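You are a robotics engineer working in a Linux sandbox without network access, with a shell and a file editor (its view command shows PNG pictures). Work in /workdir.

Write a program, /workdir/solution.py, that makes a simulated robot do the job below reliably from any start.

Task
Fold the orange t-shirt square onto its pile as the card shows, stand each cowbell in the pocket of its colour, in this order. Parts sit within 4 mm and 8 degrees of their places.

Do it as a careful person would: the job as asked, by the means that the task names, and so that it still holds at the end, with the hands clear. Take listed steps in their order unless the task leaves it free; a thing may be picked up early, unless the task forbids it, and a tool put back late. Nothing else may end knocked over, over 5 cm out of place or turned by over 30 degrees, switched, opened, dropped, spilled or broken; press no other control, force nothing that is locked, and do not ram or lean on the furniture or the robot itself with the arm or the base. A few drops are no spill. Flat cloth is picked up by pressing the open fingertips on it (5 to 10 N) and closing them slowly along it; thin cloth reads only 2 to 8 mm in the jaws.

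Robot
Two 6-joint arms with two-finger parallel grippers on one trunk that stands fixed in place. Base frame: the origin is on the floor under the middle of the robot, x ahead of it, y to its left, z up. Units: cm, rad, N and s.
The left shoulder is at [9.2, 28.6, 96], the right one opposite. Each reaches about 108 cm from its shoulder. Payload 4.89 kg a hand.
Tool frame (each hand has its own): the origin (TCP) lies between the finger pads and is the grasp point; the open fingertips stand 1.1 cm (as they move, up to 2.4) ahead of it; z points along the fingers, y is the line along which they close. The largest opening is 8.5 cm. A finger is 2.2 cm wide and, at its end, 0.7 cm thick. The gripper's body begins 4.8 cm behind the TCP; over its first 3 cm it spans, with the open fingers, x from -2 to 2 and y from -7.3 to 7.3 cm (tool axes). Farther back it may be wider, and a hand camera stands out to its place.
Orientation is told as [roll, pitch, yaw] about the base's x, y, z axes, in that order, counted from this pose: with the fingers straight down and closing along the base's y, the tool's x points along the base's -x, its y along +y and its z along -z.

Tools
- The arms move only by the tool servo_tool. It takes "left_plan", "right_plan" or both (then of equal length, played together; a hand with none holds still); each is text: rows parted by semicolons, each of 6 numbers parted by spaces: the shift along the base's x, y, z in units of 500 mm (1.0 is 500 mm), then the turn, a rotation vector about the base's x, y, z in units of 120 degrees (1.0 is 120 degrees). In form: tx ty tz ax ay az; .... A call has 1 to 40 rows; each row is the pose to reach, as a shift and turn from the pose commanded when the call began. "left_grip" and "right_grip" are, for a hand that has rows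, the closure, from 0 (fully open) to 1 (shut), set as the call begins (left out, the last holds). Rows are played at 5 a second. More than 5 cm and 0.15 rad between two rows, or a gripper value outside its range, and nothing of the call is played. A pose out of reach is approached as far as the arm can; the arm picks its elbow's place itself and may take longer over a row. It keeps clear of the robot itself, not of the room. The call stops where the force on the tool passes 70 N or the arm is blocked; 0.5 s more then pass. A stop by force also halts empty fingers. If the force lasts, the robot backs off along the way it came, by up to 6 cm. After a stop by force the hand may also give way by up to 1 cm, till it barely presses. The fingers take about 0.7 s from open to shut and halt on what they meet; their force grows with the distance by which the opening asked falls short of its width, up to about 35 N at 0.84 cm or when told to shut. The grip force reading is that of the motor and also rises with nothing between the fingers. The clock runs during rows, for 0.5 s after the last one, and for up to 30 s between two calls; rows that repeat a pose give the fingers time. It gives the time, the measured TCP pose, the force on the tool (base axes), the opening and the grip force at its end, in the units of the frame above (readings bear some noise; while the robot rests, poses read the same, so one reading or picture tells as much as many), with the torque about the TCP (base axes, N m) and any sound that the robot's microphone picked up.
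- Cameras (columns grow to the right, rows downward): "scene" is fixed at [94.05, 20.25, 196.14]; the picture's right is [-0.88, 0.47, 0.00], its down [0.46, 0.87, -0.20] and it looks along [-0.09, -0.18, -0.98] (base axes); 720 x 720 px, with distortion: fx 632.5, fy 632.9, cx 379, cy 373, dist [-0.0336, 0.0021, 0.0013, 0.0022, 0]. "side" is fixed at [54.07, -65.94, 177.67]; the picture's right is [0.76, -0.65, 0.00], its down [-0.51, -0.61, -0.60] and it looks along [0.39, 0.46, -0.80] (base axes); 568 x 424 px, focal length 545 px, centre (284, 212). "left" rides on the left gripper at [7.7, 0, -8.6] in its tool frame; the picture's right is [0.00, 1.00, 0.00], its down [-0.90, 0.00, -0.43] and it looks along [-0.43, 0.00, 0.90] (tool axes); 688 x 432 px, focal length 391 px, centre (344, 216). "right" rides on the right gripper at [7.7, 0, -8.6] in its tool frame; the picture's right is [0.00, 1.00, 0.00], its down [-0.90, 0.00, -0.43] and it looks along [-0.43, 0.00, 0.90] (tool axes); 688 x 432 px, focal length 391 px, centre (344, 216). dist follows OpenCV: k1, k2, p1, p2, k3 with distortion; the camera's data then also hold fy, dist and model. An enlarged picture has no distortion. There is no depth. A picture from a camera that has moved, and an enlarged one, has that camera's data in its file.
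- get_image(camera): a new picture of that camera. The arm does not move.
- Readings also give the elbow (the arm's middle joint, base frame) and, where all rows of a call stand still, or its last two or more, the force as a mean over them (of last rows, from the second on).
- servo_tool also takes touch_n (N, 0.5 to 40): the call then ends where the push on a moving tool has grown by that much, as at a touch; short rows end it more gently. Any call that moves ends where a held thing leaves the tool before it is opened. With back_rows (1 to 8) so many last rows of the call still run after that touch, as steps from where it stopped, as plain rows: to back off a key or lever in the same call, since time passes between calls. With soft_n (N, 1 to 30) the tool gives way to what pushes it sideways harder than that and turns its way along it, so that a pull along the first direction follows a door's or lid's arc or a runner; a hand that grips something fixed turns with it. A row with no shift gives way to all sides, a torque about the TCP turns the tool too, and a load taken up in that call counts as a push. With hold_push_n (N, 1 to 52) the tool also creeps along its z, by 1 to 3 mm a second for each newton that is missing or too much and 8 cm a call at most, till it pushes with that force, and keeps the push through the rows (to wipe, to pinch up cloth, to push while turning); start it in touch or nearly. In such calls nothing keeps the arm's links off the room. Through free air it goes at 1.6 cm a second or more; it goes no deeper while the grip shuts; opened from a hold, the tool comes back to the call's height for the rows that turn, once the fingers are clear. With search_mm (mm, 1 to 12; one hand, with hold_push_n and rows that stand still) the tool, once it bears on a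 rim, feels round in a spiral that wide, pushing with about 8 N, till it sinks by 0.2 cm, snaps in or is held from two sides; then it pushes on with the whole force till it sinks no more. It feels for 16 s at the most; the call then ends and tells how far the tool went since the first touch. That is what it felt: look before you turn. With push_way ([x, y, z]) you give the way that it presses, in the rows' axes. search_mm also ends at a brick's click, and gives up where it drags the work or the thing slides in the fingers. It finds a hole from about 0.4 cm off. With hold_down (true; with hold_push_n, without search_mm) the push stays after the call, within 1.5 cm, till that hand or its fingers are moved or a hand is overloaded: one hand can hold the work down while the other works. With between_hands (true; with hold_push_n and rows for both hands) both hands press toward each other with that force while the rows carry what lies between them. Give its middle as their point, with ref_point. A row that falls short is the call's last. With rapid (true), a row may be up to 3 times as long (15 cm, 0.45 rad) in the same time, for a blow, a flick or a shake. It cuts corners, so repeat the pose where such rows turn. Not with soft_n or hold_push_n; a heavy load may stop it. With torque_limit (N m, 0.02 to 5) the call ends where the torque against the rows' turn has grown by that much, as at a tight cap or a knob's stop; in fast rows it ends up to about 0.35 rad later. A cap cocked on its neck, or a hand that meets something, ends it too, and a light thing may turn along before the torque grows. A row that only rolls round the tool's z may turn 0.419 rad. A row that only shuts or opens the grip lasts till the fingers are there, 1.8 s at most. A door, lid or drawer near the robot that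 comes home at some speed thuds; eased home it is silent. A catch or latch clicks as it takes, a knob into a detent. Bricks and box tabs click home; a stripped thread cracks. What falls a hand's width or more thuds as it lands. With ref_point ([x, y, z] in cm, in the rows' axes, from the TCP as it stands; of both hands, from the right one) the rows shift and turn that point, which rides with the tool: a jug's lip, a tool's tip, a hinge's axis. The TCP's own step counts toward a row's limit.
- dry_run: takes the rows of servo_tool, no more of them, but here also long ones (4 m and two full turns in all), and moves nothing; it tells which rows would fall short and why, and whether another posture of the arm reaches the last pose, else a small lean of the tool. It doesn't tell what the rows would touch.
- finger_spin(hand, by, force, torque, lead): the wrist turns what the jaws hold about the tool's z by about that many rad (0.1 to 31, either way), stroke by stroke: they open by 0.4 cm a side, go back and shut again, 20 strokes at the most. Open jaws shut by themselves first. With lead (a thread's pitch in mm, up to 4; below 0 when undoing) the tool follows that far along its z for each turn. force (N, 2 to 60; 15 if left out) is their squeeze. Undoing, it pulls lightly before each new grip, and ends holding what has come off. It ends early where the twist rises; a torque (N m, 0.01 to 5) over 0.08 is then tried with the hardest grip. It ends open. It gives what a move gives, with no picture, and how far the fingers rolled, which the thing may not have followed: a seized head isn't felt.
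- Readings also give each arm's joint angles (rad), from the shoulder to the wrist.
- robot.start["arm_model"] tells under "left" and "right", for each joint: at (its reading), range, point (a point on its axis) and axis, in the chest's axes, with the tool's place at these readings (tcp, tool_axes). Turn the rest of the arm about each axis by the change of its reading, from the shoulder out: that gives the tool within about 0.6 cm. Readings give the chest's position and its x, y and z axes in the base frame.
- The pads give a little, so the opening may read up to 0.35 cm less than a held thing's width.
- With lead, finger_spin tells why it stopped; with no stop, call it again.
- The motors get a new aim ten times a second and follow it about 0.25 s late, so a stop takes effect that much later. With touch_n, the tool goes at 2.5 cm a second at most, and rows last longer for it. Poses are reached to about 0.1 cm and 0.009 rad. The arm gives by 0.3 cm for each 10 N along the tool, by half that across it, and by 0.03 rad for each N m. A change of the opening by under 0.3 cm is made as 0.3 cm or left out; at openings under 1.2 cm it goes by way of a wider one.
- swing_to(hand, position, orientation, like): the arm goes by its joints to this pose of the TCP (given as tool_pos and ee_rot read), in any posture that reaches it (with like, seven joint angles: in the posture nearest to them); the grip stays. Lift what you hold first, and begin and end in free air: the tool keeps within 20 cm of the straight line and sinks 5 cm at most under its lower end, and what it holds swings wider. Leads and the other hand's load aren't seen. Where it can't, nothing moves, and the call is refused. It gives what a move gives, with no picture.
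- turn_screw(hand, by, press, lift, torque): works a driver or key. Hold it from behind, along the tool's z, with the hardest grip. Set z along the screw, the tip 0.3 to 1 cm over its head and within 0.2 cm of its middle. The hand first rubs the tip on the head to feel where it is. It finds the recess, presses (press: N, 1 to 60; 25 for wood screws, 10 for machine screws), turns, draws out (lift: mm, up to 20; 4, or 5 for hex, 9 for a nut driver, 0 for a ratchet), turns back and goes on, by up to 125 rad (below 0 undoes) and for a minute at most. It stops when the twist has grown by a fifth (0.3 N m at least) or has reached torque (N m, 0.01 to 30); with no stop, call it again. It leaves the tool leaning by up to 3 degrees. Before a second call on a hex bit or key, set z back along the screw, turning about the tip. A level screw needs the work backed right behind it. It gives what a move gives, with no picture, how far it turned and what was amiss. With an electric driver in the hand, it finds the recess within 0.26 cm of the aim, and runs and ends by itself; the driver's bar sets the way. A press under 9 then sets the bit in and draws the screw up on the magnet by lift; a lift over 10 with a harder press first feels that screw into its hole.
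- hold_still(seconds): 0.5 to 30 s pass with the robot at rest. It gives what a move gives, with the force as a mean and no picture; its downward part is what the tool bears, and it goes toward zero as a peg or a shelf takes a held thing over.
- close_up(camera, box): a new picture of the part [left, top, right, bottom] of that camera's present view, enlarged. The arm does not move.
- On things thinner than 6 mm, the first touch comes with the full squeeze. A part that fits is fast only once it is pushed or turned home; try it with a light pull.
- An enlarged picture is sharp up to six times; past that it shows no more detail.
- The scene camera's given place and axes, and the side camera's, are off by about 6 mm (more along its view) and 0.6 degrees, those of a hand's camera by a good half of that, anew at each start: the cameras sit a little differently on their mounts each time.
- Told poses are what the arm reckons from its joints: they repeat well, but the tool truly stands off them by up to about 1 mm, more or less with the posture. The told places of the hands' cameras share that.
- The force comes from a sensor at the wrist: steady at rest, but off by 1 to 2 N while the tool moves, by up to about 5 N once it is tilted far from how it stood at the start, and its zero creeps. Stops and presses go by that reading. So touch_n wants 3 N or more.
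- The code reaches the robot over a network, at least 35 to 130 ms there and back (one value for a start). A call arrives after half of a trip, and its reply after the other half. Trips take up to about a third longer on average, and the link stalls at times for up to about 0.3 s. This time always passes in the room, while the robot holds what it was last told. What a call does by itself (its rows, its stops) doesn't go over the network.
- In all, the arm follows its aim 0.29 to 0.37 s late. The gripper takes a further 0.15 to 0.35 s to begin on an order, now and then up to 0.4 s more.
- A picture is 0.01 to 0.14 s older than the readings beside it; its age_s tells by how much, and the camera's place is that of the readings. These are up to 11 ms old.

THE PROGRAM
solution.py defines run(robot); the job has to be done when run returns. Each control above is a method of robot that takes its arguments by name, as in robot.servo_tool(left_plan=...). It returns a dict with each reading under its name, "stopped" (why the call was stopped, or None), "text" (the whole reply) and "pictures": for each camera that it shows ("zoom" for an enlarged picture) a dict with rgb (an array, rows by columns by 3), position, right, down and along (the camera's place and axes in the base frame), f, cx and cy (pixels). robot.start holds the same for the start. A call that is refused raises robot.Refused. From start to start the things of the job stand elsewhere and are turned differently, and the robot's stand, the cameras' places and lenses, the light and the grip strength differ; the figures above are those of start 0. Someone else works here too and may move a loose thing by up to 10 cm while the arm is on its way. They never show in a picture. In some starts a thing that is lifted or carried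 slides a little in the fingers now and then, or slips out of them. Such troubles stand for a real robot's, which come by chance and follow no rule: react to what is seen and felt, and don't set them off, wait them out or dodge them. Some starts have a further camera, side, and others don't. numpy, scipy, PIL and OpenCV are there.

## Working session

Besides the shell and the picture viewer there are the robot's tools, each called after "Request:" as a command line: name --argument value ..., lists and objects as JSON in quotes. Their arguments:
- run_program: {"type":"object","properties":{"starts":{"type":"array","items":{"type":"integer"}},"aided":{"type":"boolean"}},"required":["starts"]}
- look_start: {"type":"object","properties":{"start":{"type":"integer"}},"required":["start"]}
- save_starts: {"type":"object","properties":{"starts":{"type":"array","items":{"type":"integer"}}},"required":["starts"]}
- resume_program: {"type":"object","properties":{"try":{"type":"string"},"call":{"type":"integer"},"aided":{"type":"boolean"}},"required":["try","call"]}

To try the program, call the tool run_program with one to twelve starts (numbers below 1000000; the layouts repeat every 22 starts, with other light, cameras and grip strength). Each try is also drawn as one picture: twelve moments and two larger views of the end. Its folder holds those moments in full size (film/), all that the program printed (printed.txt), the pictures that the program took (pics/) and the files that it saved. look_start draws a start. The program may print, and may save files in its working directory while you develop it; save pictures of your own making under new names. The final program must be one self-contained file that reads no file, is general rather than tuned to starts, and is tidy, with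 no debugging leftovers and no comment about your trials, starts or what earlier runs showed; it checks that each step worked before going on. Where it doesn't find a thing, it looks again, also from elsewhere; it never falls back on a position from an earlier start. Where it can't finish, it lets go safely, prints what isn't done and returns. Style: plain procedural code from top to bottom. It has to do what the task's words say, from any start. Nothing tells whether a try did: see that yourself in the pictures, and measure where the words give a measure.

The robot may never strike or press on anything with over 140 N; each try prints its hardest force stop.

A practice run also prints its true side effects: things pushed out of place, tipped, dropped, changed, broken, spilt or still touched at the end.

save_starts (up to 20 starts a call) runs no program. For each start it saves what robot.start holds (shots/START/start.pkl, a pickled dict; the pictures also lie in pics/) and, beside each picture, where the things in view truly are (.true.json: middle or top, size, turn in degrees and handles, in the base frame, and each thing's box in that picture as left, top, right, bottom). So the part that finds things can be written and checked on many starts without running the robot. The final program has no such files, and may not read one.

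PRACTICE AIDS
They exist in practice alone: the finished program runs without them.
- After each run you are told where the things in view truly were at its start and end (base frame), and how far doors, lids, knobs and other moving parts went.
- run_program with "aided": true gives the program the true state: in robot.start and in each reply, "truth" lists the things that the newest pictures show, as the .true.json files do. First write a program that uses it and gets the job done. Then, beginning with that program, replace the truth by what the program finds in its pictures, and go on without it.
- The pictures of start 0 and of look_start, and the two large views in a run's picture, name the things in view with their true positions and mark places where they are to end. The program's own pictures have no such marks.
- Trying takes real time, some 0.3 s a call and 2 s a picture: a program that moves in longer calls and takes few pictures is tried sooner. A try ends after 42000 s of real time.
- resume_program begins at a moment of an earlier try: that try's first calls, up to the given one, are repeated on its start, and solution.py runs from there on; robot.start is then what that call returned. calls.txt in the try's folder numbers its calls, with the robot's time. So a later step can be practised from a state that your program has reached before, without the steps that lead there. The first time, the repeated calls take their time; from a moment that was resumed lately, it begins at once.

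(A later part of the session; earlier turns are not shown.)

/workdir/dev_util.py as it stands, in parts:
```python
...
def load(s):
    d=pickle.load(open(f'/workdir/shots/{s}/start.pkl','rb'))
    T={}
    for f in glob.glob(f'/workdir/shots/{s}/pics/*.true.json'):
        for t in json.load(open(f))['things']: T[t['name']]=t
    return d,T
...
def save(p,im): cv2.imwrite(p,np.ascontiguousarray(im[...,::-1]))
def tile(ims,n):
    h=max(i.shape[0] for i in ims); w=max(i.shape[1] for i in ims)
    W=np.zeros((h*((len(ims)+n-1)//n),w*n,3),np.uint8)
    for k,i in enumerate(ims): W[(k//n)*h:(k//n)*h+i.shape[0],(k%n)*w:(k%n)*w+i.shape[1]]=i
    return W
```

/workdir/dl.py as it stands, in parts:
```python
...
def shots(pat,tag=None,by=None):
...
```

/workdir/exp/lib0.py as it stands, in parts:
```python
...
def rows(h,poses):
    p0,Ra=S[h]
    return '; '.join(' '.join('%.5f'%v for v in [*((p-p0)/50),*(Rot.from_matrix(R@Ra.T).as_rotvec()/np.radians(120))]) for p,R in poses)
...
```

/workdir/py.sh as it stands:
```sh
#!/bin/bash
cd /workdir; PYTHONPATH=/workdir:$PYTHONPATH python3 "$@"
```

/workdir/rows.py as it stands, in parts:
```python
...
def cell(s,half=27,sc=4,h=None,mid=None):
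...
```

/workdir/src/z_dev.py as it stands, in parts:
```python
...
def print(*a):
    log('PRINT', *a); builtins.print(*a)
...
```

View /workdir/tmp/a.jpg

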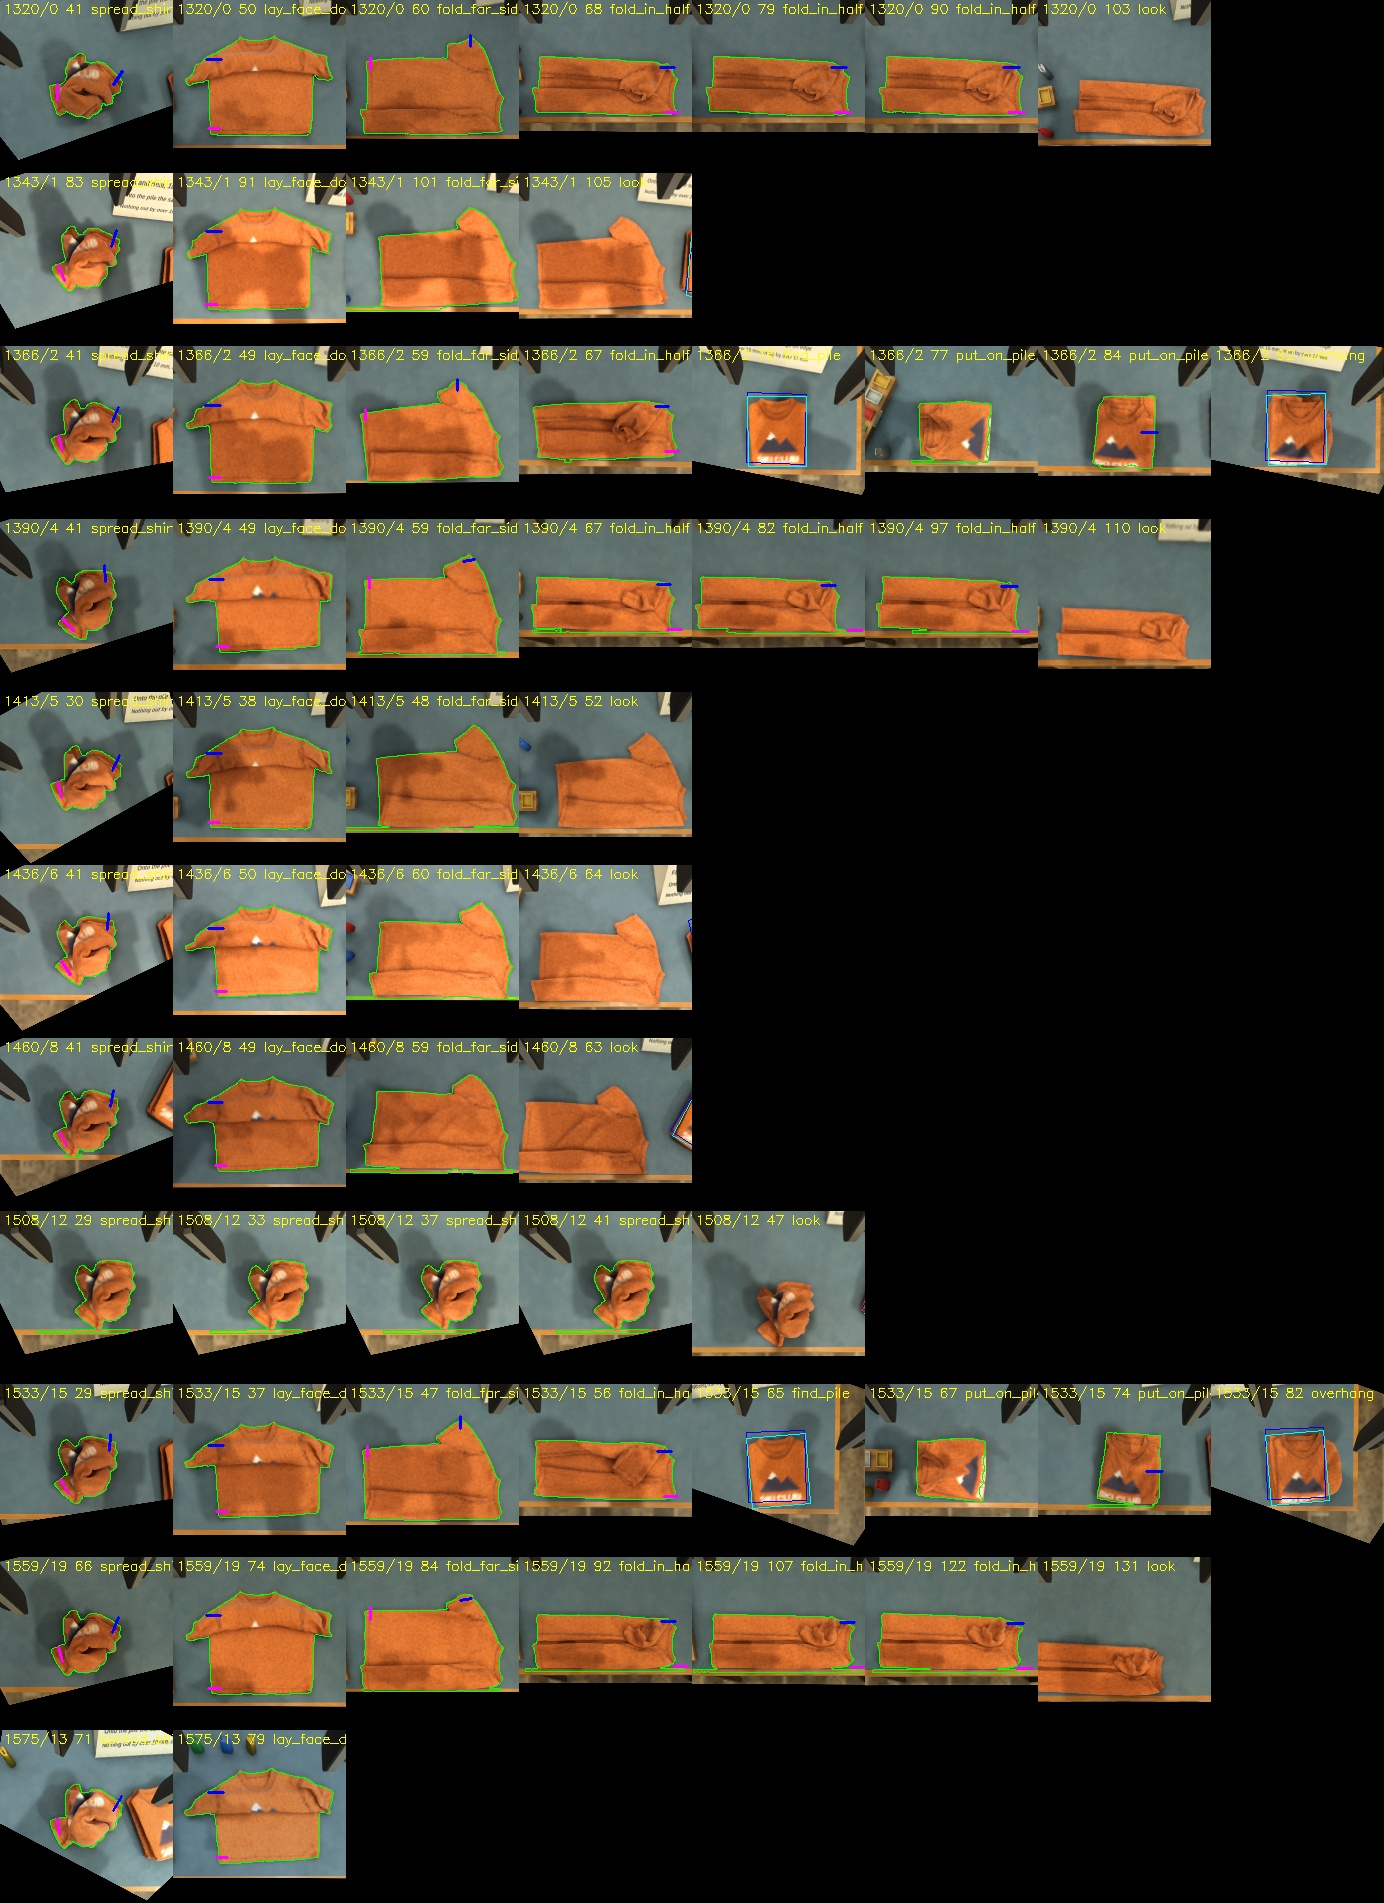

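```bash
cd /workdir && ls runs/015_start1366 runs/015_start1366/film; grep -E 'OVERHANG|TURN|DRAW|PILE' runs/015_start1366/log.txt runs/015_start1533/log.txt | cut -c1-700; python3 - <<'E'
import pickle
S=pickle.load(open('/workdir/runs/015_start1366/shots.pkl','rb'))
for s in S:
    if 'orange t-shirt' in s['truth']: print(s['n'],s['by'],{k:v for k,v in s['truth']['orange t-shirt'].items() if k not in('name','box')})
E
```

```text
runs/015_start1366:
calls.txt
film
film.png
log.txt
pics
printed.txt
shots.pkl
solution.py

runs/015_start1366/film:
00_0s.png
01_26s.png
02_46s.png
03_71s.png
04_89s.png
05_116s.png
06_141s.png
07_186s.png
08_222s.png
09_278s.png
10_331s.png
11_410s.png
runs/015_start1366/log.txt:PILE [12.93, -95.0] 0.0 [10.7, 9.0] pile0 [14.3, -94.4, 1.0] -2 pile1 [13.3, -94.8, 3.1] 0
runs/015_start1366/log.txt:TURN [10.42, -42.67] 90.0 [12.5, 9.75] -> [13.42, -59.17] -1.72
runs/015_start1366/log.txt:DRAW [12.1, -58.62] -1.15 [11.49, 9.61] 7 30
runs/015_start1366/log.txt:OVERHANG [0.9, 0.0, -0.3, 2.0] pile0 [14.4, -94.4, 1.0] -2 pile1 [13.3, -94.9, 3.1] 2 {'centre': [11.5, -95.0, 5.5], 'corners': [[3.0, -85.9, 5.6], [2.9, -103.2, 5.2], [23.2, -101.5, 5.1], [24.1, -87.3, 4.9]], 'top_z': 82.0, 'own_corners': [[22.2, -95.6, 5.7], [22.4, -99.2, 5.0], [8.2, -94.6, 5.0], [11.7, -89.8, 7.5]], 'lies_open': 0.2, 'neck': [20.8, -96.1, 6.8]}
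runs/015_start1533/log.txt:PILE [13.71, -102.65] 4.09 [10.85, 9.09] pile0 [15.4, -102.0, 1.0] 2 pile1 [14.1, -102.7, 3.1] 5
runs/015_start1533/log.txt:TURN [11.98, -45.47] 88.03 [10.73, 9.81] -> [13.48, -69.47] -4.08
runs/015_start1533/log.txt:DRAW [12.48, -66.92] -1.27 [11.9, 11.2] 9 40
runs/015_start1533/log.txt:OVERHANG [0.41, -0.13, 1.02, 4.55] pile0 [15.4, -102.0, 1.0] 2 pile1 [14.1, -102.7, 3.1] 5 {'centre': [12.8, -104.7, 5.6], 'corners': [[2.5, -97.0, 5.6], [7.0, -115.1, 3.9], [22.1, -112.5, 5.0], [23.3, -94.4, 5.5]], 'top_z': 81.9, 'own_corners': [[22.4, -103.9, 5.1], [21.0, -108.0, 4.3], [10.6, -105.3, 5.5], [13.2, -100.0, 6.4]], 'lies_open': 0.3, 'neck': [23.0, -103.9, 6.1]}
2 look<first_survey {'centre': [83.1, -26.6, 77.5], 'corners': [[74.4, -28.9, 74.2], [88.5, -36.9, 75.1], [93.5, -21.7, 74.1], [79.3, -15.7, 74.2]], 'top_z': 85.8, 'own_corners': [[78.5, -27.0, 74.3], [82.6, -27.7, 74.1], [87.5, -33.9, 74.1], [81.4, -16.2, 74.1]], 'lies_open': 0.21, 'neck': [88.5, -25.3, 74.6]}
4 look<survey_cloth<first_survey {'centre': [83.1, -26.6, 77.5], 'corners': [[74.4, -28.9, 74.2], [88.5, -36.9, 75.1], [93.5, -21.7, 74.1], [79.3, -15.7, 74.2]], 'top_z': 85.8, 'own_corners': [[78.5, -27.0, 74.3], [82.6, -27.7, 74.1], [87.5, -33.9, 74.1], [81.4, -16.2, 74.1]], 'lies_open': 0.21, 'neck': [88.5, -25.3, 74.6]}
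6 pick_bell<carry_bell<set_aside {'centre': [83.1, -26.6, 77.5], 'corners': [[74.4, -28.9, 74.2], [88.5, -36.9, 75.1], [93.5, -21.7, 74.1], [79.3, -15.7, 74.2]], 'top_z': 85.8, 'own_corners': [[78.5, -27.0, 74.3], [82.6, -27.7, 74.1], [87.5, -33.9, 74.1], [81.4, -16.2, 74.1]], 'lies_open': 0.21, 'neck': [88.5, -25.3, 74.6]}
16 look<survey<arrange {'centre': [83.1, -26.6, 77.5], 'corners': [[74.4, -28.9, 74.2], [88.5, -36.9, 75.1], [93.5, -21.7, 74.1], [79.3, -15.7, 74.2]], 'top_z': 85.8, 'own_corners': [[78.5, -27.0, 74.3], [82.6, -27.7, 74.1], [87.5, -33.9, 74.1], [81.4, -16.2, 74.1]], 'lies_open': 0.21, 'neck': [88.5, -25.3, 74.6]}
18 pick_bell<carry_bell<set_aside {'centre': [83.1, -26.6, 77.5], 'corners': [[74.4, -28.9, 74.2], [88.5, -36.9, 75.1], [93.5, -21.7, 74.1], [79.3, -15.7, 74.2]], 'top_z': 85.8, 'own_corners': [[78.5, -27.0, 74.3], [82.6, -27.7, 74.1], [87.5, -33.9, 74.1], [81.4, -16.2, 74.1]], 'lies_open': 0.21, 'neck': [88.5, -25.3, 74.6]}
28 look<survey<arrange {'centre': [83.1, -26.6, 77.5], 'corners': [[74.4, -28.9, 74.2], [88.5, -36.9, 75.1], [93.5, -21.7, 74.1], [79.3, -15.7, 74.2]], 'top_z': 85.8, 'own_corners': [[78.5, -27.0, 74.3], [82.6, -27.7, 74.1], [87.5, -33.9, 74.1], [81.4, -16.2, 74.1]], 'lies_open': 0.21, 'neck': [88.5, -25.3, 74.6]}
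30 slide_board<arrange<clear_area {'centre': [83.1, -26.6, 77.5], 'corners': [[74.4, -28.9, 74.2], [88.5, -36.9, 75.1], [93.5, -21.7, 74.1], [79.3, -15.7, 74.2]], 'top_z': 85.8, 'own_corners': [[78.5, -27.0, 74.3], [82.6, -27.7, 74.1], [87.5, -33.9, 74.1], [81.4, -16.2, 74.1]], 'lies_open': 0.21, 'neck': [88.5, -25.3, 74.6]}
39 look<survey<arrange {'centre': [83.1, -26.6, 77.5], 'corners': [[74.4, -28.9, 74.2], [88.5, -36.9, 75.1], [93.5, -21.7, 74.1], [79.3, -15.7, 74.2]], 'top_z': 85.8, 'own_corners': [[78.5, -27.0, 74.3], [82.6, -27.7, 74.1], [87.5, -33.9, 74.1], [81.4, -16.2, 74.1]], 'lies_open': 0.21, 'neck': [88.5, -25.3, 74.6]}
41 look<spread_shirt<fold_shirt {'centre': [83.1, -26.6, 77.5], 'corners': [[74.4, -28.9, 74.2], [88.5, -36.9, 75.1], [93.5, -21.7, 74.1], [79.3, -15.7, 74.2]], 'top_z': 85.8, 'own_corners': [[78.5, -27.0, 74.3], [82.6, -27.7, 74.1], [87.5, -33.9, 74.1], [81.4, -16.2, 74.1]], 'lies_open': 0.21, 'neck': [88.5, -25.3, 74.6]}
49 look<look_at_shirt<lay_face_down {'centre': [84.9, -13.0, 74.8], 'corners': [[67.2, 2.3, 74.2], [67.6, -28.3, 75.3], [91.6, -35.1, 74.6], [90.3, 6.8, 74.2]], 'top_z': 77.1, 'own_corners': [[67.2, 2.3, 74.2], [67.6, -28.3, 75.3], [88.5, -33.9, 75.7], [85.4, 8.4, 74.6]], 'lies_open': 0.69, 'neck': [98.3, -12.1, 74.2]}
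59 look<look_at_shirt<fold_far_side {'centre': [75.5, -16.5, 74.7], 'corners': [[64.4, 4.6, 75.0], [66.6, -36.2, 74.8], [94.0, -25.4, 74.6], [84.8, 7.1, 75.3]], 'top_z': 76.8, 'own_corners': [[72.3, 3.4, 74.6], [84.5, 7.0, 74.2], [93.1, -23.2, 74.1], [67.3, -27.9, 74.5]], 'lies_open': 0.66, 'neck': [74.2, -35.8, 74.2]}
67 look<look_at_shirt<fold_in_half {'centre': [73.4, -16.3, 74.8], 'corners': [[65.2, 5.6, 75.1], [66.3, -36.3, 74.9], [82.0, -33.3, 74.4], [80.9, 7.1, 74.4]], 'top_z': 78.2, 'own_corners': [[72.9, 4.2, 74.6], [77.1, 6.7, 75.4], [72.8, -22.4, 76.5], [67.2, -28.0, 74.5]], 'lies_open': 0.49, 'neck': [74.0, -36.0, 74.2]}
75 look<find_pile<put_on_pile {'centre': [72.9, -6.6, 75.4], 'corners': [[63.8, -14.6, 74.5], [81.4, -15.9, 75.5], [82.1, 6.1, 74.3], [65.8, 5.7, 74.5]], 'top_z': 78.1, 'own_corners': [[73.8, 4.0, 74.5], [78.4, 5.9, 75.5], [72.5, -10.4, 75.4], [67.3, -6.4, 77.5]], 'lies_open': 0.27, 'neck': [73.2, 3.0, 76.1]}
77 look<look_at_shirt<put_on_pile {'centre': [72.9, -6.6, 75.4], 'corners': [[63.8, -14.6, 74.5], [81.4, -15.9, 75.5], [82.1, 6.1, 74.3], [65.8, 5.7, 74.5]], 'top_z': 78.1, 'own_corners': [[73.8, 4.0, 74.5], [78.4, 5.9, 75.5], [72.5, -10.4, 75.4], [67.3, -6.4, 77.5]], 'lies_open': 0.27, 'neck': [73.2, 3.0, 76.1]}
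84 look<look_at_shirt<put_on_pile {'centre': [73.8, -19.6, 75.3], 'corners': [[64.3, -28.0, 75.1], [86.2, -29.1, 74.4], [86.2, -12.8, 74.5], [65.6, -10.3, 74.5]], 'top_z': 78.0, 'own_corners': [[84.5, -20.9, 74.6], [86.2, -25.5, 75.5], [70.0, -19.1, 75.4], [74.1, -14.0, 77.4]], 'lies_open': 0.27, 'neck': [83.3, -20.1, 76.1]}
92 look<overhang<put_on_pile {'centre': [74.9, -56.2, 79.5], 'corners': [[66.4, -47.2, 79.6], [66.4, -64.5, 79.2], [86.7, -62.6, 79.1], [87.5, -48.4, 78.9]], 'top_z': 82.0, 'own_corners': [[85.6, -56.7, 79.7], [85.9, -60.3, 79.0], [71.6, -55.8, 79.0], [75.1, -51.0, 81.5]], 'lies_open': 0.25, 'neck': [84.2, -57.2, 80.8]}
94 look<survey {'centre': [74.9, -56.2, 79.5], 'corners': [[66.4, -47.2, 79.6], [66.4, -64.5, 79.2], [86.7, -62.6, 79.1], [87.5, -48.4, 78.9]], 'top_z': 82.0, 'own_corners': [[85.6, -56.7, 79.7], [85.9, -60.3, 79.0], [71.6, -55.8, 79.0], [75.1, -51.0, 81.5]], 'lies_open': 0.25, 'neck': [84.2, -57.2, 80.8]}
96 slide_board<arrange<put_board_back {'centre': [74.9, -56.2, 79.5], 'corners': [[66.4, -47.2, 79.6], [66.4, -64.5, 79.2], [86.7, -62.6, 79.1], [87.5, -48.4, 78.9]], 'top_z': 82.0, 'own_corners': [[85.6, -56.7, 79.7], [85.9, -60.3, 79.0], [71.6, -55.8, 79.0], [75.1, -51.0, 81.5]], 'lies_open': 0.25, 'neck': [84.2, -57.2, 80.8]}
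105 look<survey<arrange {'centre': [74.9, -56.2, 79.5], 'corners': [[66.4, -47.2, 79.6], [66.4, -64.5, 79.2], [86.7, -62.6, 79.1], [87.5, -48.4, 78.9]], 'top_z': 82.0, 'own_corners': [[85.6, -56.7, 79.7], [85.9, -60.3, 79.0], [71.6, -55.8, 79.0], [75.1, -51.0, 81.5]], 'lies_open': 0.25, 'neck': [84.2, -57.2, 80.8]}
107 pick_bell<carry_bell<seat_bells {'centre': [74.9, -56.2, 79.5], 'corners': [[66.4, -47.2, 79.6], [66.4, -64.5, 79.2], [86.7, -62.6, 79.1], [87.5, -48.4, 78.9]], 'top_z': 82.0, 'own_corners': [[85.6, -56.7, 79.7], [85.9, -60.3, 79.0], [71.6, -55.8, 79.0], [75.1, -51.0, 81.5]], 'lies_open': 0.25, 'neck': [84.2, -57.2, 80.8]}
112 seat_held_bell<carry_bell<seat_bells {'centre': [74.9, -56.2, 79.5], 'corners': [[66.4, -47.2, 79.6], [66.4, -64.5, 79.2], [86.7, -62.6, 79.1], [87.5, -48.4, 78.9]], 'top_z': 82.0, 'own_corners': [[85.6, -56.7, 79.7], [85.9, -60.3, 79.0], [71.6, -55.8, 79.0], [75.1, -51.0, 81.5]], 'lies_open': 0.25, 'neck': [84.2, -57.2, 80.8]}
119 look<survey<seat_bells {'centre': [74.9, -56.2, 79.5], 'corners': [[66.4, -47.2, 79.6], [66.4, -64.5, 79.2], [86.7, -62.6, 79.1], [87.5, -48.4, 78.9]], 'top_z': 82.0, 'own_corners': [[85.6, -56.7, 79.7], [85.9, -60.3, 79.0], [71.6, -55.8, 79.0], [75.1, -51.0, 81.5]], 'lies_open': 0.25, 'neck': [84.2, -57.2, 80.8]}
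121 pick_bell<carry_bell<seat_bells {'centre': [74.9, -56.2, 79.5], 'corners': [[66.4, -47.2, 79.6], [66.4, -64.5, 79.2], [86.7, -62.6, 79.1], [87.5, -48.4, 78.9]], 'top_z': 82.0, 'own_corners': [[85.6, -56.7, 79.7], [85.9, -60.3, 79.0], [71.6, -55.8, 79.0], [75.1, -51.0, 81.5]], 'lies_open': 0.25, 'neck': [84.2, -57.2, 80.8]}
126 seat_held_bell<carry_bell<seat_bells {'centre': [74.9, -56.2, 79.5], 'corners': [[66.4, -47.2, 79.6], [66.4, -64.5, 79.2], [86.7, -62.6, 79.1], [87.5, -48.4, 78.9]], 'top_z': 82.0, 'own_corners': [[85.6, -56.7, 79.7], [85.9, -60.3, 79.0], [71.6, -55.8, 79.0], [75.1, -51.0, 81.5]], 'lies_open': 0.25, 'neck': [84.2, -57.2, 80.8]}
133 look<survey<seat_bells {'centre': [74.9, -56.2, 79.5], 'corners': [[66.4, -47.2, 79.6], [66.4, -64.5, 79.2], [86.7, -62.6, 79.1], [87.5, -48.4, 78.9]], 'top_z': 82.0, 'own_corners': [[85.6, -56.7, 79.7], [85.9, -60.3, 79.0], [71.6, -55.8, 79.0], [75.1, -51.0, 81.5]], 'lies_open': 0.25, 'neck': [84.2, -57.2, 80.8]}
135 pick_bell<carry_bell<seat_bells {'centre': [74.9, -56.2, 79.5], 'corners': [[66.4, -47.2, 79.6], [66.4, -64.5, 79.2], [86.7, -62.6, 79.1], [87.5, -48.4, 78.9]], 'top_z': 82.0, 'own_corners': [[85.6, -56.7, 79.7], [85.9, -60.3, 79.0], [71.6, -55.8, 79.0], [75.1, -51.0, 81.5]], 'lies_open': 0.25, 'neck': [84.2, -57.2, 80.8]}
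140 seat_held_bell<carry_bell<seat_bells {'centre': [74.9, -56.2, 79.5], 'corners': [[66.4, -47.2, 79.6], [66.4, -64.5, 79.2], [86.7, -62.6, 79.1], [87.5, -48.4, 78.9]], 'top_z': 82.0, 'own_corners': [[85.6, -56.7, 79.7], [85.9, -60.3, 79.0], [71.6, -55.8, 79.0], [75.1, -51.0, 81.5]], 'lies_open': 0.25, 'neck': [84.2, -57.2, 80.8]}
147 look<survey<seat_bells {'centre': [74.9, -56.2, 79.5], 'corners': [[66.4, -47.2, 79.6], [66.4, -64.5, 79.2], [86.7, -62.6, 79.1], [87.5, -48.4, 78.9]], 'top_z': 82.0, 'own_corners': [[85.6, -56.7, 79.7], [85.9, -60.3, 79.0], [71.6, -55.8, 79.0], [75.1, -51.0, 81.5]], 'lies_open': 0.25, 'neck': [84.2, -57.2, 80.8]}
149 pick_bell<carry_bell<seat_bells {'centre': [74.9, -56.2, 79.5], 'corners': [[66.4, -47.2, 79.6], [66.4, -64.5, 79.2], [86.7, -62.6, 79.1], [87.5, -48.4, 78.9]], 'top_z': 82.0, 'own_corners': [[85.6, -56.7, 79.7], [85.9, -60.3, 79.0], [71.6, -55.8, 79.0], [75.1, -51.0, 81.5]], 'lies_open': 0.25, 'neck': [84.2, -57.2, 80.8]}
154 seat_held_bell<carry_bell<seat_bells {'centre': [74.9, -56.2, 79.5], 'corners': [[66.4, -47.2, 79.6], [66.4, -64.5, 79.2], [86.7, -62.6, 79.1], [87.5, -48.4, 78.9]], 'top_z': 82.0, 'own_corners': [[85.6, -56.7, 79.7], [85.9, -60.3, 79.0], [71.6, -55.8, 79.0], [75.1, -51.0, 81.5]], 'lies_open': 0.25, 'neck': [84.2, -57.2, 80.8]}
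161 look<survey<seat_bells {'centre': [74.9, -56.2, 79.5], 'corners': [[66.4, -47.2, 79.6], [66.4, -64.5, 79.2], [86.7, -62.6, 79.1], [87.5, -48.4, 78.9]], 'top_z': 82.0, 'own_corners': [[85.6, -56.7, 79.7], [85.9, -60.3, 79.0], [71.6, -55.8, 79.0], [75.1, -51.0, 81.5]], 'lies_open': 0.25, 'neck': [84.2, -57.2, 80.8]}
163 pick_bell<carry_bell<seat_bells {'centre': [74.9, -56.2, 79.5], 'corners': [[66.4, -47.2, 79.6], [66.4, -64.5, 79.2], [86.7, -62.6, 79.1], [87.5, -48.4, 78.9]], 'top_z': 82.0, 'own_corners': [[85.6, -56.7, 79.7], [85.9, -60.3, 79.0], [71.6, -55.8, 79.0], [75.1, -51.0, 81.5]], 'lies_open': 0.25, 'neck': [84.2, -57.2, 80.8]}
168 seat_held_bell<carry_bell<seat_bells {'centre': [74.9, -56.2, 79.5], 'corners': [[66.4, -47.2, 79.6], [66.4, -64.5, 79.2], [86.7, -62.6, 79.1], [87.5, -48.4, 78.9]], 'top_z': 82.0, 'own_corners': [[85.6, -56.7, 79.7], [85.9, -60.3, 79.0], [71.6, -55.8, 79.0], [75.1, -51.0, 81.5]], 'lies_open': 0.25, 'neck': [84.2, -57.2, 80.8]}
175 look<survey<seat_bells {'centre': [74.9, -56.2, 79.5], 'corners': [[66.4, -47.2, 79.6], [66.4, -64.5, 79.2], [86.7, -62.6, 79.1], [87.5, -48.4, 78.9]], 'top_z': 82.0, 'own_corners': [[85.6, -56.7, 79.7], [85.9, -60.3, 79.0], [71.6, -55.8, 79.0], [75.1, -51.0, 81.5]], 'lies_open': 0.25, 'neck': [84.2, -57.2, 80.8]}
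177 look<check_pockets<seat_bells {'centre': [74.9, -56.2, 79.5], 'corners': [[66.4, -47.2, 79.6], [66.4, -64.5, 79.2], [86.7, -62.6, 79.1], [87.5, -48.4, 78.9]], 'top_z': 82.0, 'own_corners': [[85.6, -56.7, 79.7], [85.9, -60.3, 79.0], [71.6, -55.8, 79.0], [75.1, -51.0, 81.5]], 'lies_open': 0.25, 'neck': [84.2, -57.2, 80.8]}
```

```bash
cd /workdir && cat > tmp/v1.py <<'E'
from rows import *
import rows; rows.OUT=False
cs=[]
for pat in('015_start1366','015_start1533'):
    for s in shots(pat):
        if any(w in s['by'] for w in('fold_in_half','put_on_pile')) and 'find_pile' not in s['by']:
            o=s.get('outline'); mid=None
            if 'fold_in_half' in s['by']: mid=np.array([o[:,0].mean(),o[:,1].min()+13])
            cs.append(cell(s,16,11,mid=mid))
save('tmp/a.jpg',tile(cs,4))
E
./py.sh tmp/v1.py; python3 -c "
import cv2; print(cv2.imread('/workdir/runs/015_start1366/film/06_141s.png').shape)"
```

```text
(400, 640, 3)
```

View /workdir/tmp/a.jpg

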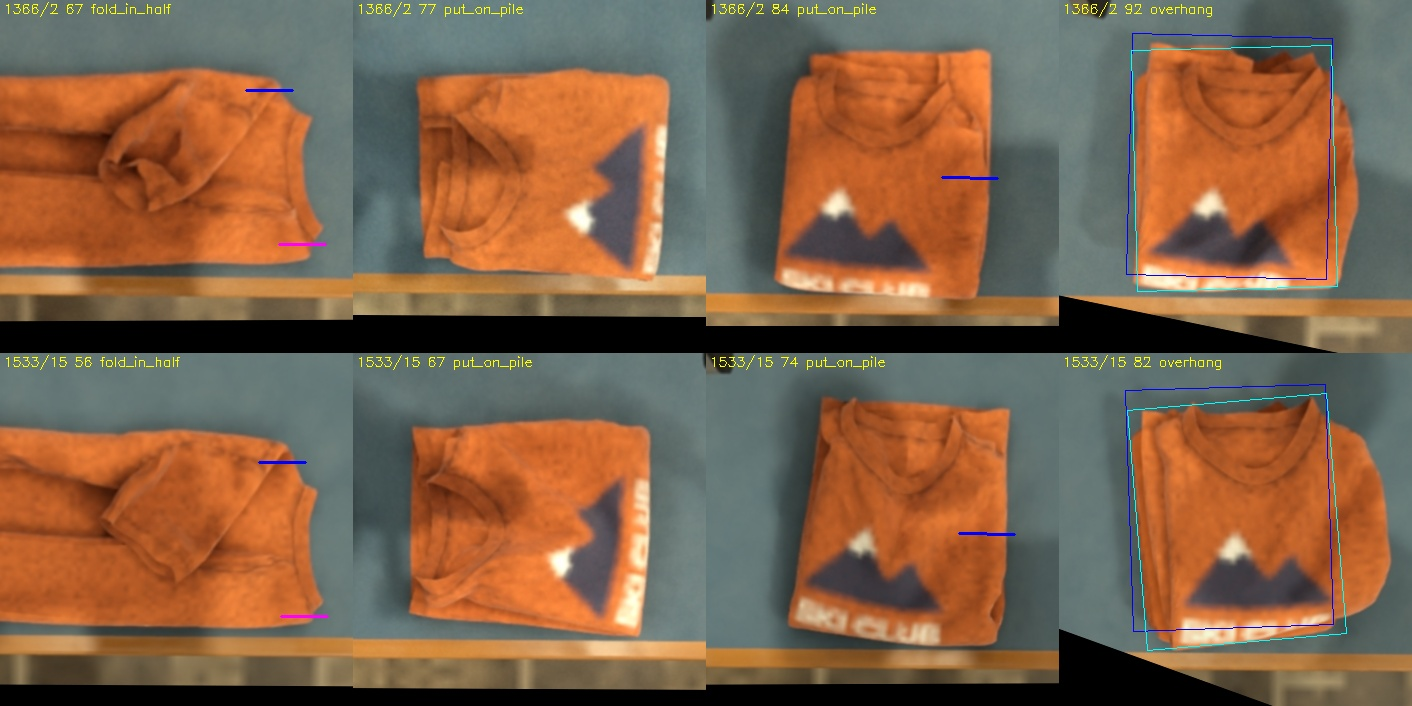

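```bash
cd /workdir && python3 - <<'E'
import cv2,numpy as np
a=[cv2.imread('runs/015_start%d/film.png'%k) for k in(1366,1533)]
print(a[0].shape)
H=a[0].shape[0]
cv2.imwrite('tmp/a.jpg',np.vstack([x[int(H*0.58):] for x in a]))
E
```

```text
(1000, 1280, 3)
```

View /workdir/tmp/a.jpg

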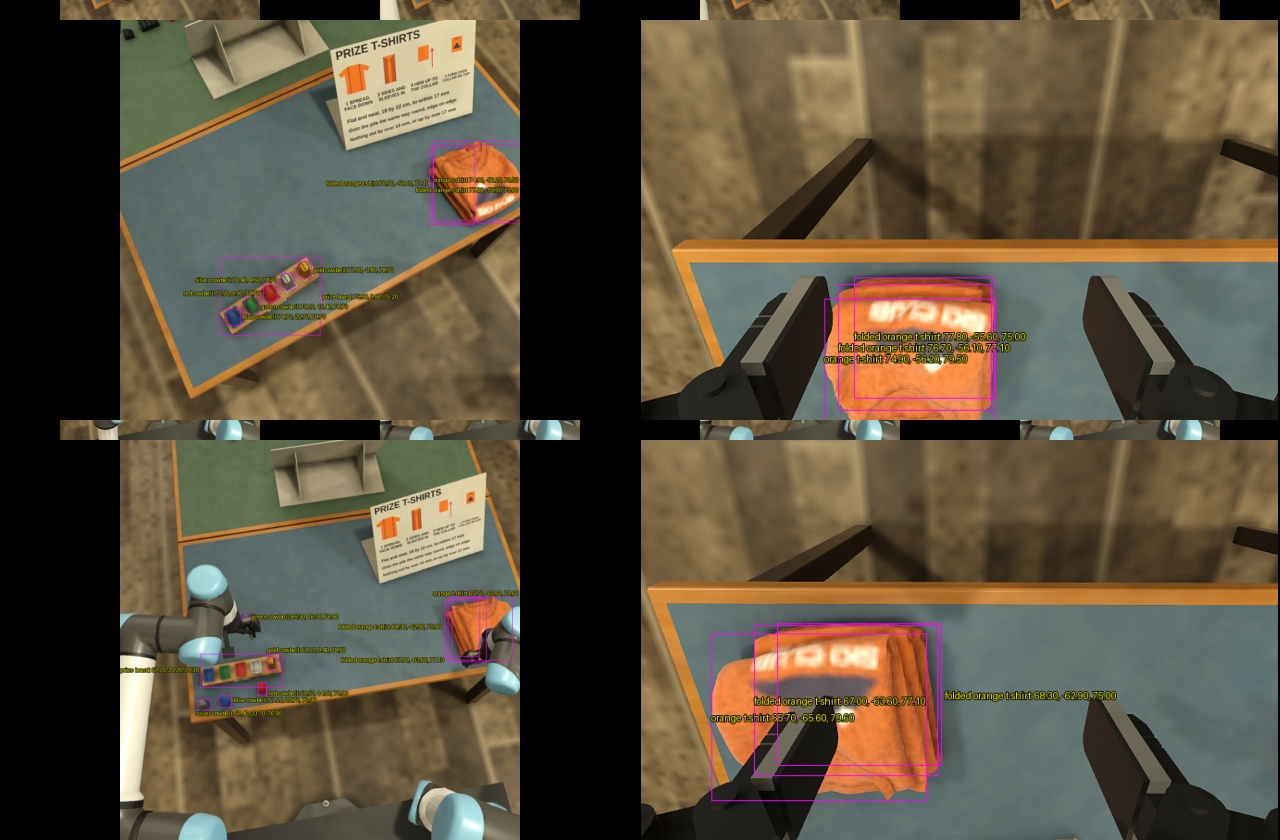

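```bash
cd /workdir && ls runs | cut -c1-3 | uniq -c | tr '\n' ' '; echo; grep -i -E 'STOP.*(held|left the|slip)' runs/*/log.txt | cut -c1-190 | head -40; head -5 runs/015_start1366/calls.txt | cut -c1-200; grep -il -E 'moved|someone' runs/*/printed.txt | head
```

```text
      1 003       5 004       7 005       8 006      12 007      12 008       1 009       1 010      12 011      12 012      12 013       1 014      12 015 
runs/005_start138/log.txt:shut t=8.2 real=86 stop=stopped in row 3 (left hand): the held t [] l [66.12, -2.08, 76.84] F[0.6, -0.3, 0.2] w0.0 g26.4 r [78.42, -17.38, 76.59] F[-0.5, -0.9, 4.1]
runs/006_start115/log.txt:lift2 t=47.5 real=1755 stop=stopped in row 3 (right hand): the held  [] l [58.06, 13.05, 84.48] F[-0.3, 0.1, 0.3] w0.21 g35.5 r [83.93, 13.4, 84.84] F[0.1, 0.6, 0.5
runs/007_start423/log.txt:shut t=139.5 real=2659 stop=stopped in row 4 (right hand): the held  [] l [64.7, 41.78, 96.01] F[0.6, -0.1, 1.3] w8.52 g0.1 r [64.89, -2.74, 77.33] F[-1.3, 0.3, 4.2
runs/008_start753/log.txt:bell t=10.8 real=44 stop=stopped in row 6 (left hand): the held t [] l [74.51, 19.04, 87.93] F[-0.2, -1.0, 0.1] w0.0 g32.6 r [64.0, -44.03, 108.04] F[-0.4, 0.2, 0.9
runs/011_start1017/log.txt:bell t=9.9 real=20 stop=stopped in row 6 (left hand): the held t [] l [75.14, 19.95, 87.98] F[0.1, 0.2, 0.4] w0.0 g26.6 r [64.0, -37.94, 107.96] F[-0.1, 0.2, 0.4] 
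runs/011_start907/log.txt:bell t=10.5 real=29 stop=stopped in row 5 (left hand): the held t [] l [72.05, 15.71, 88.06] F[-0.2, -0.3, 0.2] w0.0 g16.4 r [63.91, -38.0, 107.98] F[0.5, -0.3, -0.
runs/012_start1116/log.txt:046 body t=80.5 real=245 STOP stopped in row 13 (right hand): the held thing lef ['heard: thud'] | r [27.0, -45.1, 8.6] F[-0.8, 0.7, -0.6] w0.00 g32
1 2.8 s servo_tool
2 2.8 s get_image
3 7.7 s servo_tool
4 7.7 s get_image
5 12.3 s servo_tool
```

```bash
cd /workdir && cat > tmp/t_mv.py <<'E'
import pickle,glob,numpy as np
for d in sorted(glob.glob('runs/01[2-5]*')):
    try: S=pickle.load(open(d+'/shots.pkl','rb'))
    except Exception: continue
    last={}; out=[]
    for i,s in enumerate(S):
        for n,t in s['truth'].items():
            c=np.array(t['centre'])
            if n in last and np.linalg.norm(c[:2]-last[n][:2])>1.0 and 't-shirt' not in n:
                prev=S[i-1]['by']
                if not any(w in prev for w in('pick_bell','seat_held','slide_board')) : out.append('%s %.1f n=%d %s'%(n[:8],np.linalg.norm(c[:2]-last[n][:2]),s['n'],s['by'][:22]))
            last[n]=c
    print(d[5:],out[:5])
E
python3 tmp/t_mv.py | cut -c1-260
```

```text
012_start1100 []
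012_start1103 ['silver c 21.7 n=42 look<body', 'blue cow 5.3 n=52 look<body']
012_start1104 []
012_start1108 ['silver c 2.5 n=42 look<body', 'gold cow 3.0 n=52 look<body']
012_start1110 ['silver c 4.3 n=42 look<body', 'green co 1.7 n=52 look<body']
012_start1111 ['silver c 2.5 n=42 look<body', 'blue cow 15.7 n=52 look<body']
012_start1113 ['silver c 22.4 n=42 look<body', 'red cowb 1.9 n=52 look<body']
012_start1114 ['green co 23.8 n=52 look<body']
012_start1116 ['silver c 4.6 n=40 look<body', 'gold cow 16.3 n=50 look<body']
012_start1118 ['silver c 10.4 n=42 look<body', 'green co 3.7 n=52 look<body']
012_start1119 []
012_start1121 ['silver c 14.3 n=44 look<body']
014_start1205 []
015_start1320 []
015_start1343 []
015_start1366 []
015_start1390 []
015_start1413 []
015_start1436 []
015_start1460 []
015_start1508 []
015_start1533 []
015_start1559 []
015_start1575 []
```

```bash
cd /workdir && grep -n -B4 -A1 'lift2.*held' runs/006_start115/log.txt | cut -c1-260; echo; grep -h -E 'PINCH' runs/015*/log.txt | awk '{print $2,$3,$7,$11}' | cut -d'<' -f1,3- | sed 's/<[a-z_]*//' | sort | tr '\n' ';' | cut -c1-2500
```

```text
14-   SHIRT {'centre': [76.1, -1.9, 74.8], 'own_corners': [[58.2, 13.8, 74.2], [58.4, -17.0, 75.2], [78.9, -23.0, 75.8], [76.7, 19.3, 74.6]], 'neck': [89.2, -1.6, 74.2], 'lies_open': 0.7, 'top_z': 77.7}
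15-over t=41.8 real=1528 stop=None [] l [58.13, 13.03, 85.11] F[0.0, 0.4, 0.5] w3.53 g0.0 r [83.87, 13.4, 85.44] F[0.5, 0.2, 0.0] w3.53 g0.1
16-down t=43.5 real=1581 stop=None [] l [58.19, 12.91, 76.67] F[0.0, -0.6, 15.4] w3.57 g1.1 r [83.93, 13.34, 76.56] F[0.4, 0.2, 4.5] w3.53 g0.0
17-shut t=45.9 real=1693 stop=None [] l [58.15, 12.83, 76.78] F[1.3, -3.7, 18.2] w0.21 g36.1 r [83.93, 13.32, 76.65] F[0.0, -1.3, 5.6] w0.0 g25.8
18:lift2 t=47.5 real=1755 stop=stopped in row 3 (right hand): the held  [] l [58.06, 13.05, 84.48] F[-0.3, 0.1, 0.3] w0.21 g35.5 r [83.93, 13.4, 84.84] F[0.1, 0.6, 0.5] w0.0 g25.9
19-   SHIRT {'centre': [75.8, -0.7, 75.2], 'own_corners': [[58.1, 13.1, 81.8], [57.6, -15.0, 75.2], [80.1, -22.1, 75.8], [77.4, 20.9, 74.5]], 'neck': [89.6, -0.1, 74.2], 'lies_open': 0.68, 'top_z': 83.0}

= pinch_core(grasps, callers(), w%.2f';= pinch_core(grasps, callers(), w%.2f';draw_onto_pile True w0.65 ;draw_onto_pile True w0.67 ;fold_far_side;fold_far_side;fold_far_side;fold_far_side;fold_far_side;fold_in_half;fold_in_half;fold_in_half;fold_in_half;fold_in_half;fold_in_half;fold_in_half;fold_in_half;fold_in_half;fold_in_half;fold_in_half;lay_face_down;lay_face_down;lay_face_down;lay_face_down;lay_face_down;lay_face_down;lay_face_down;lay_face_down;lay_face_down;spread_shirt;spread_shirt;spread_shirt;spread_shirt;spread_shirt;spread_shirt;spread_shirt;spread_shirt;spread_shirt;spread_shirt;
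```

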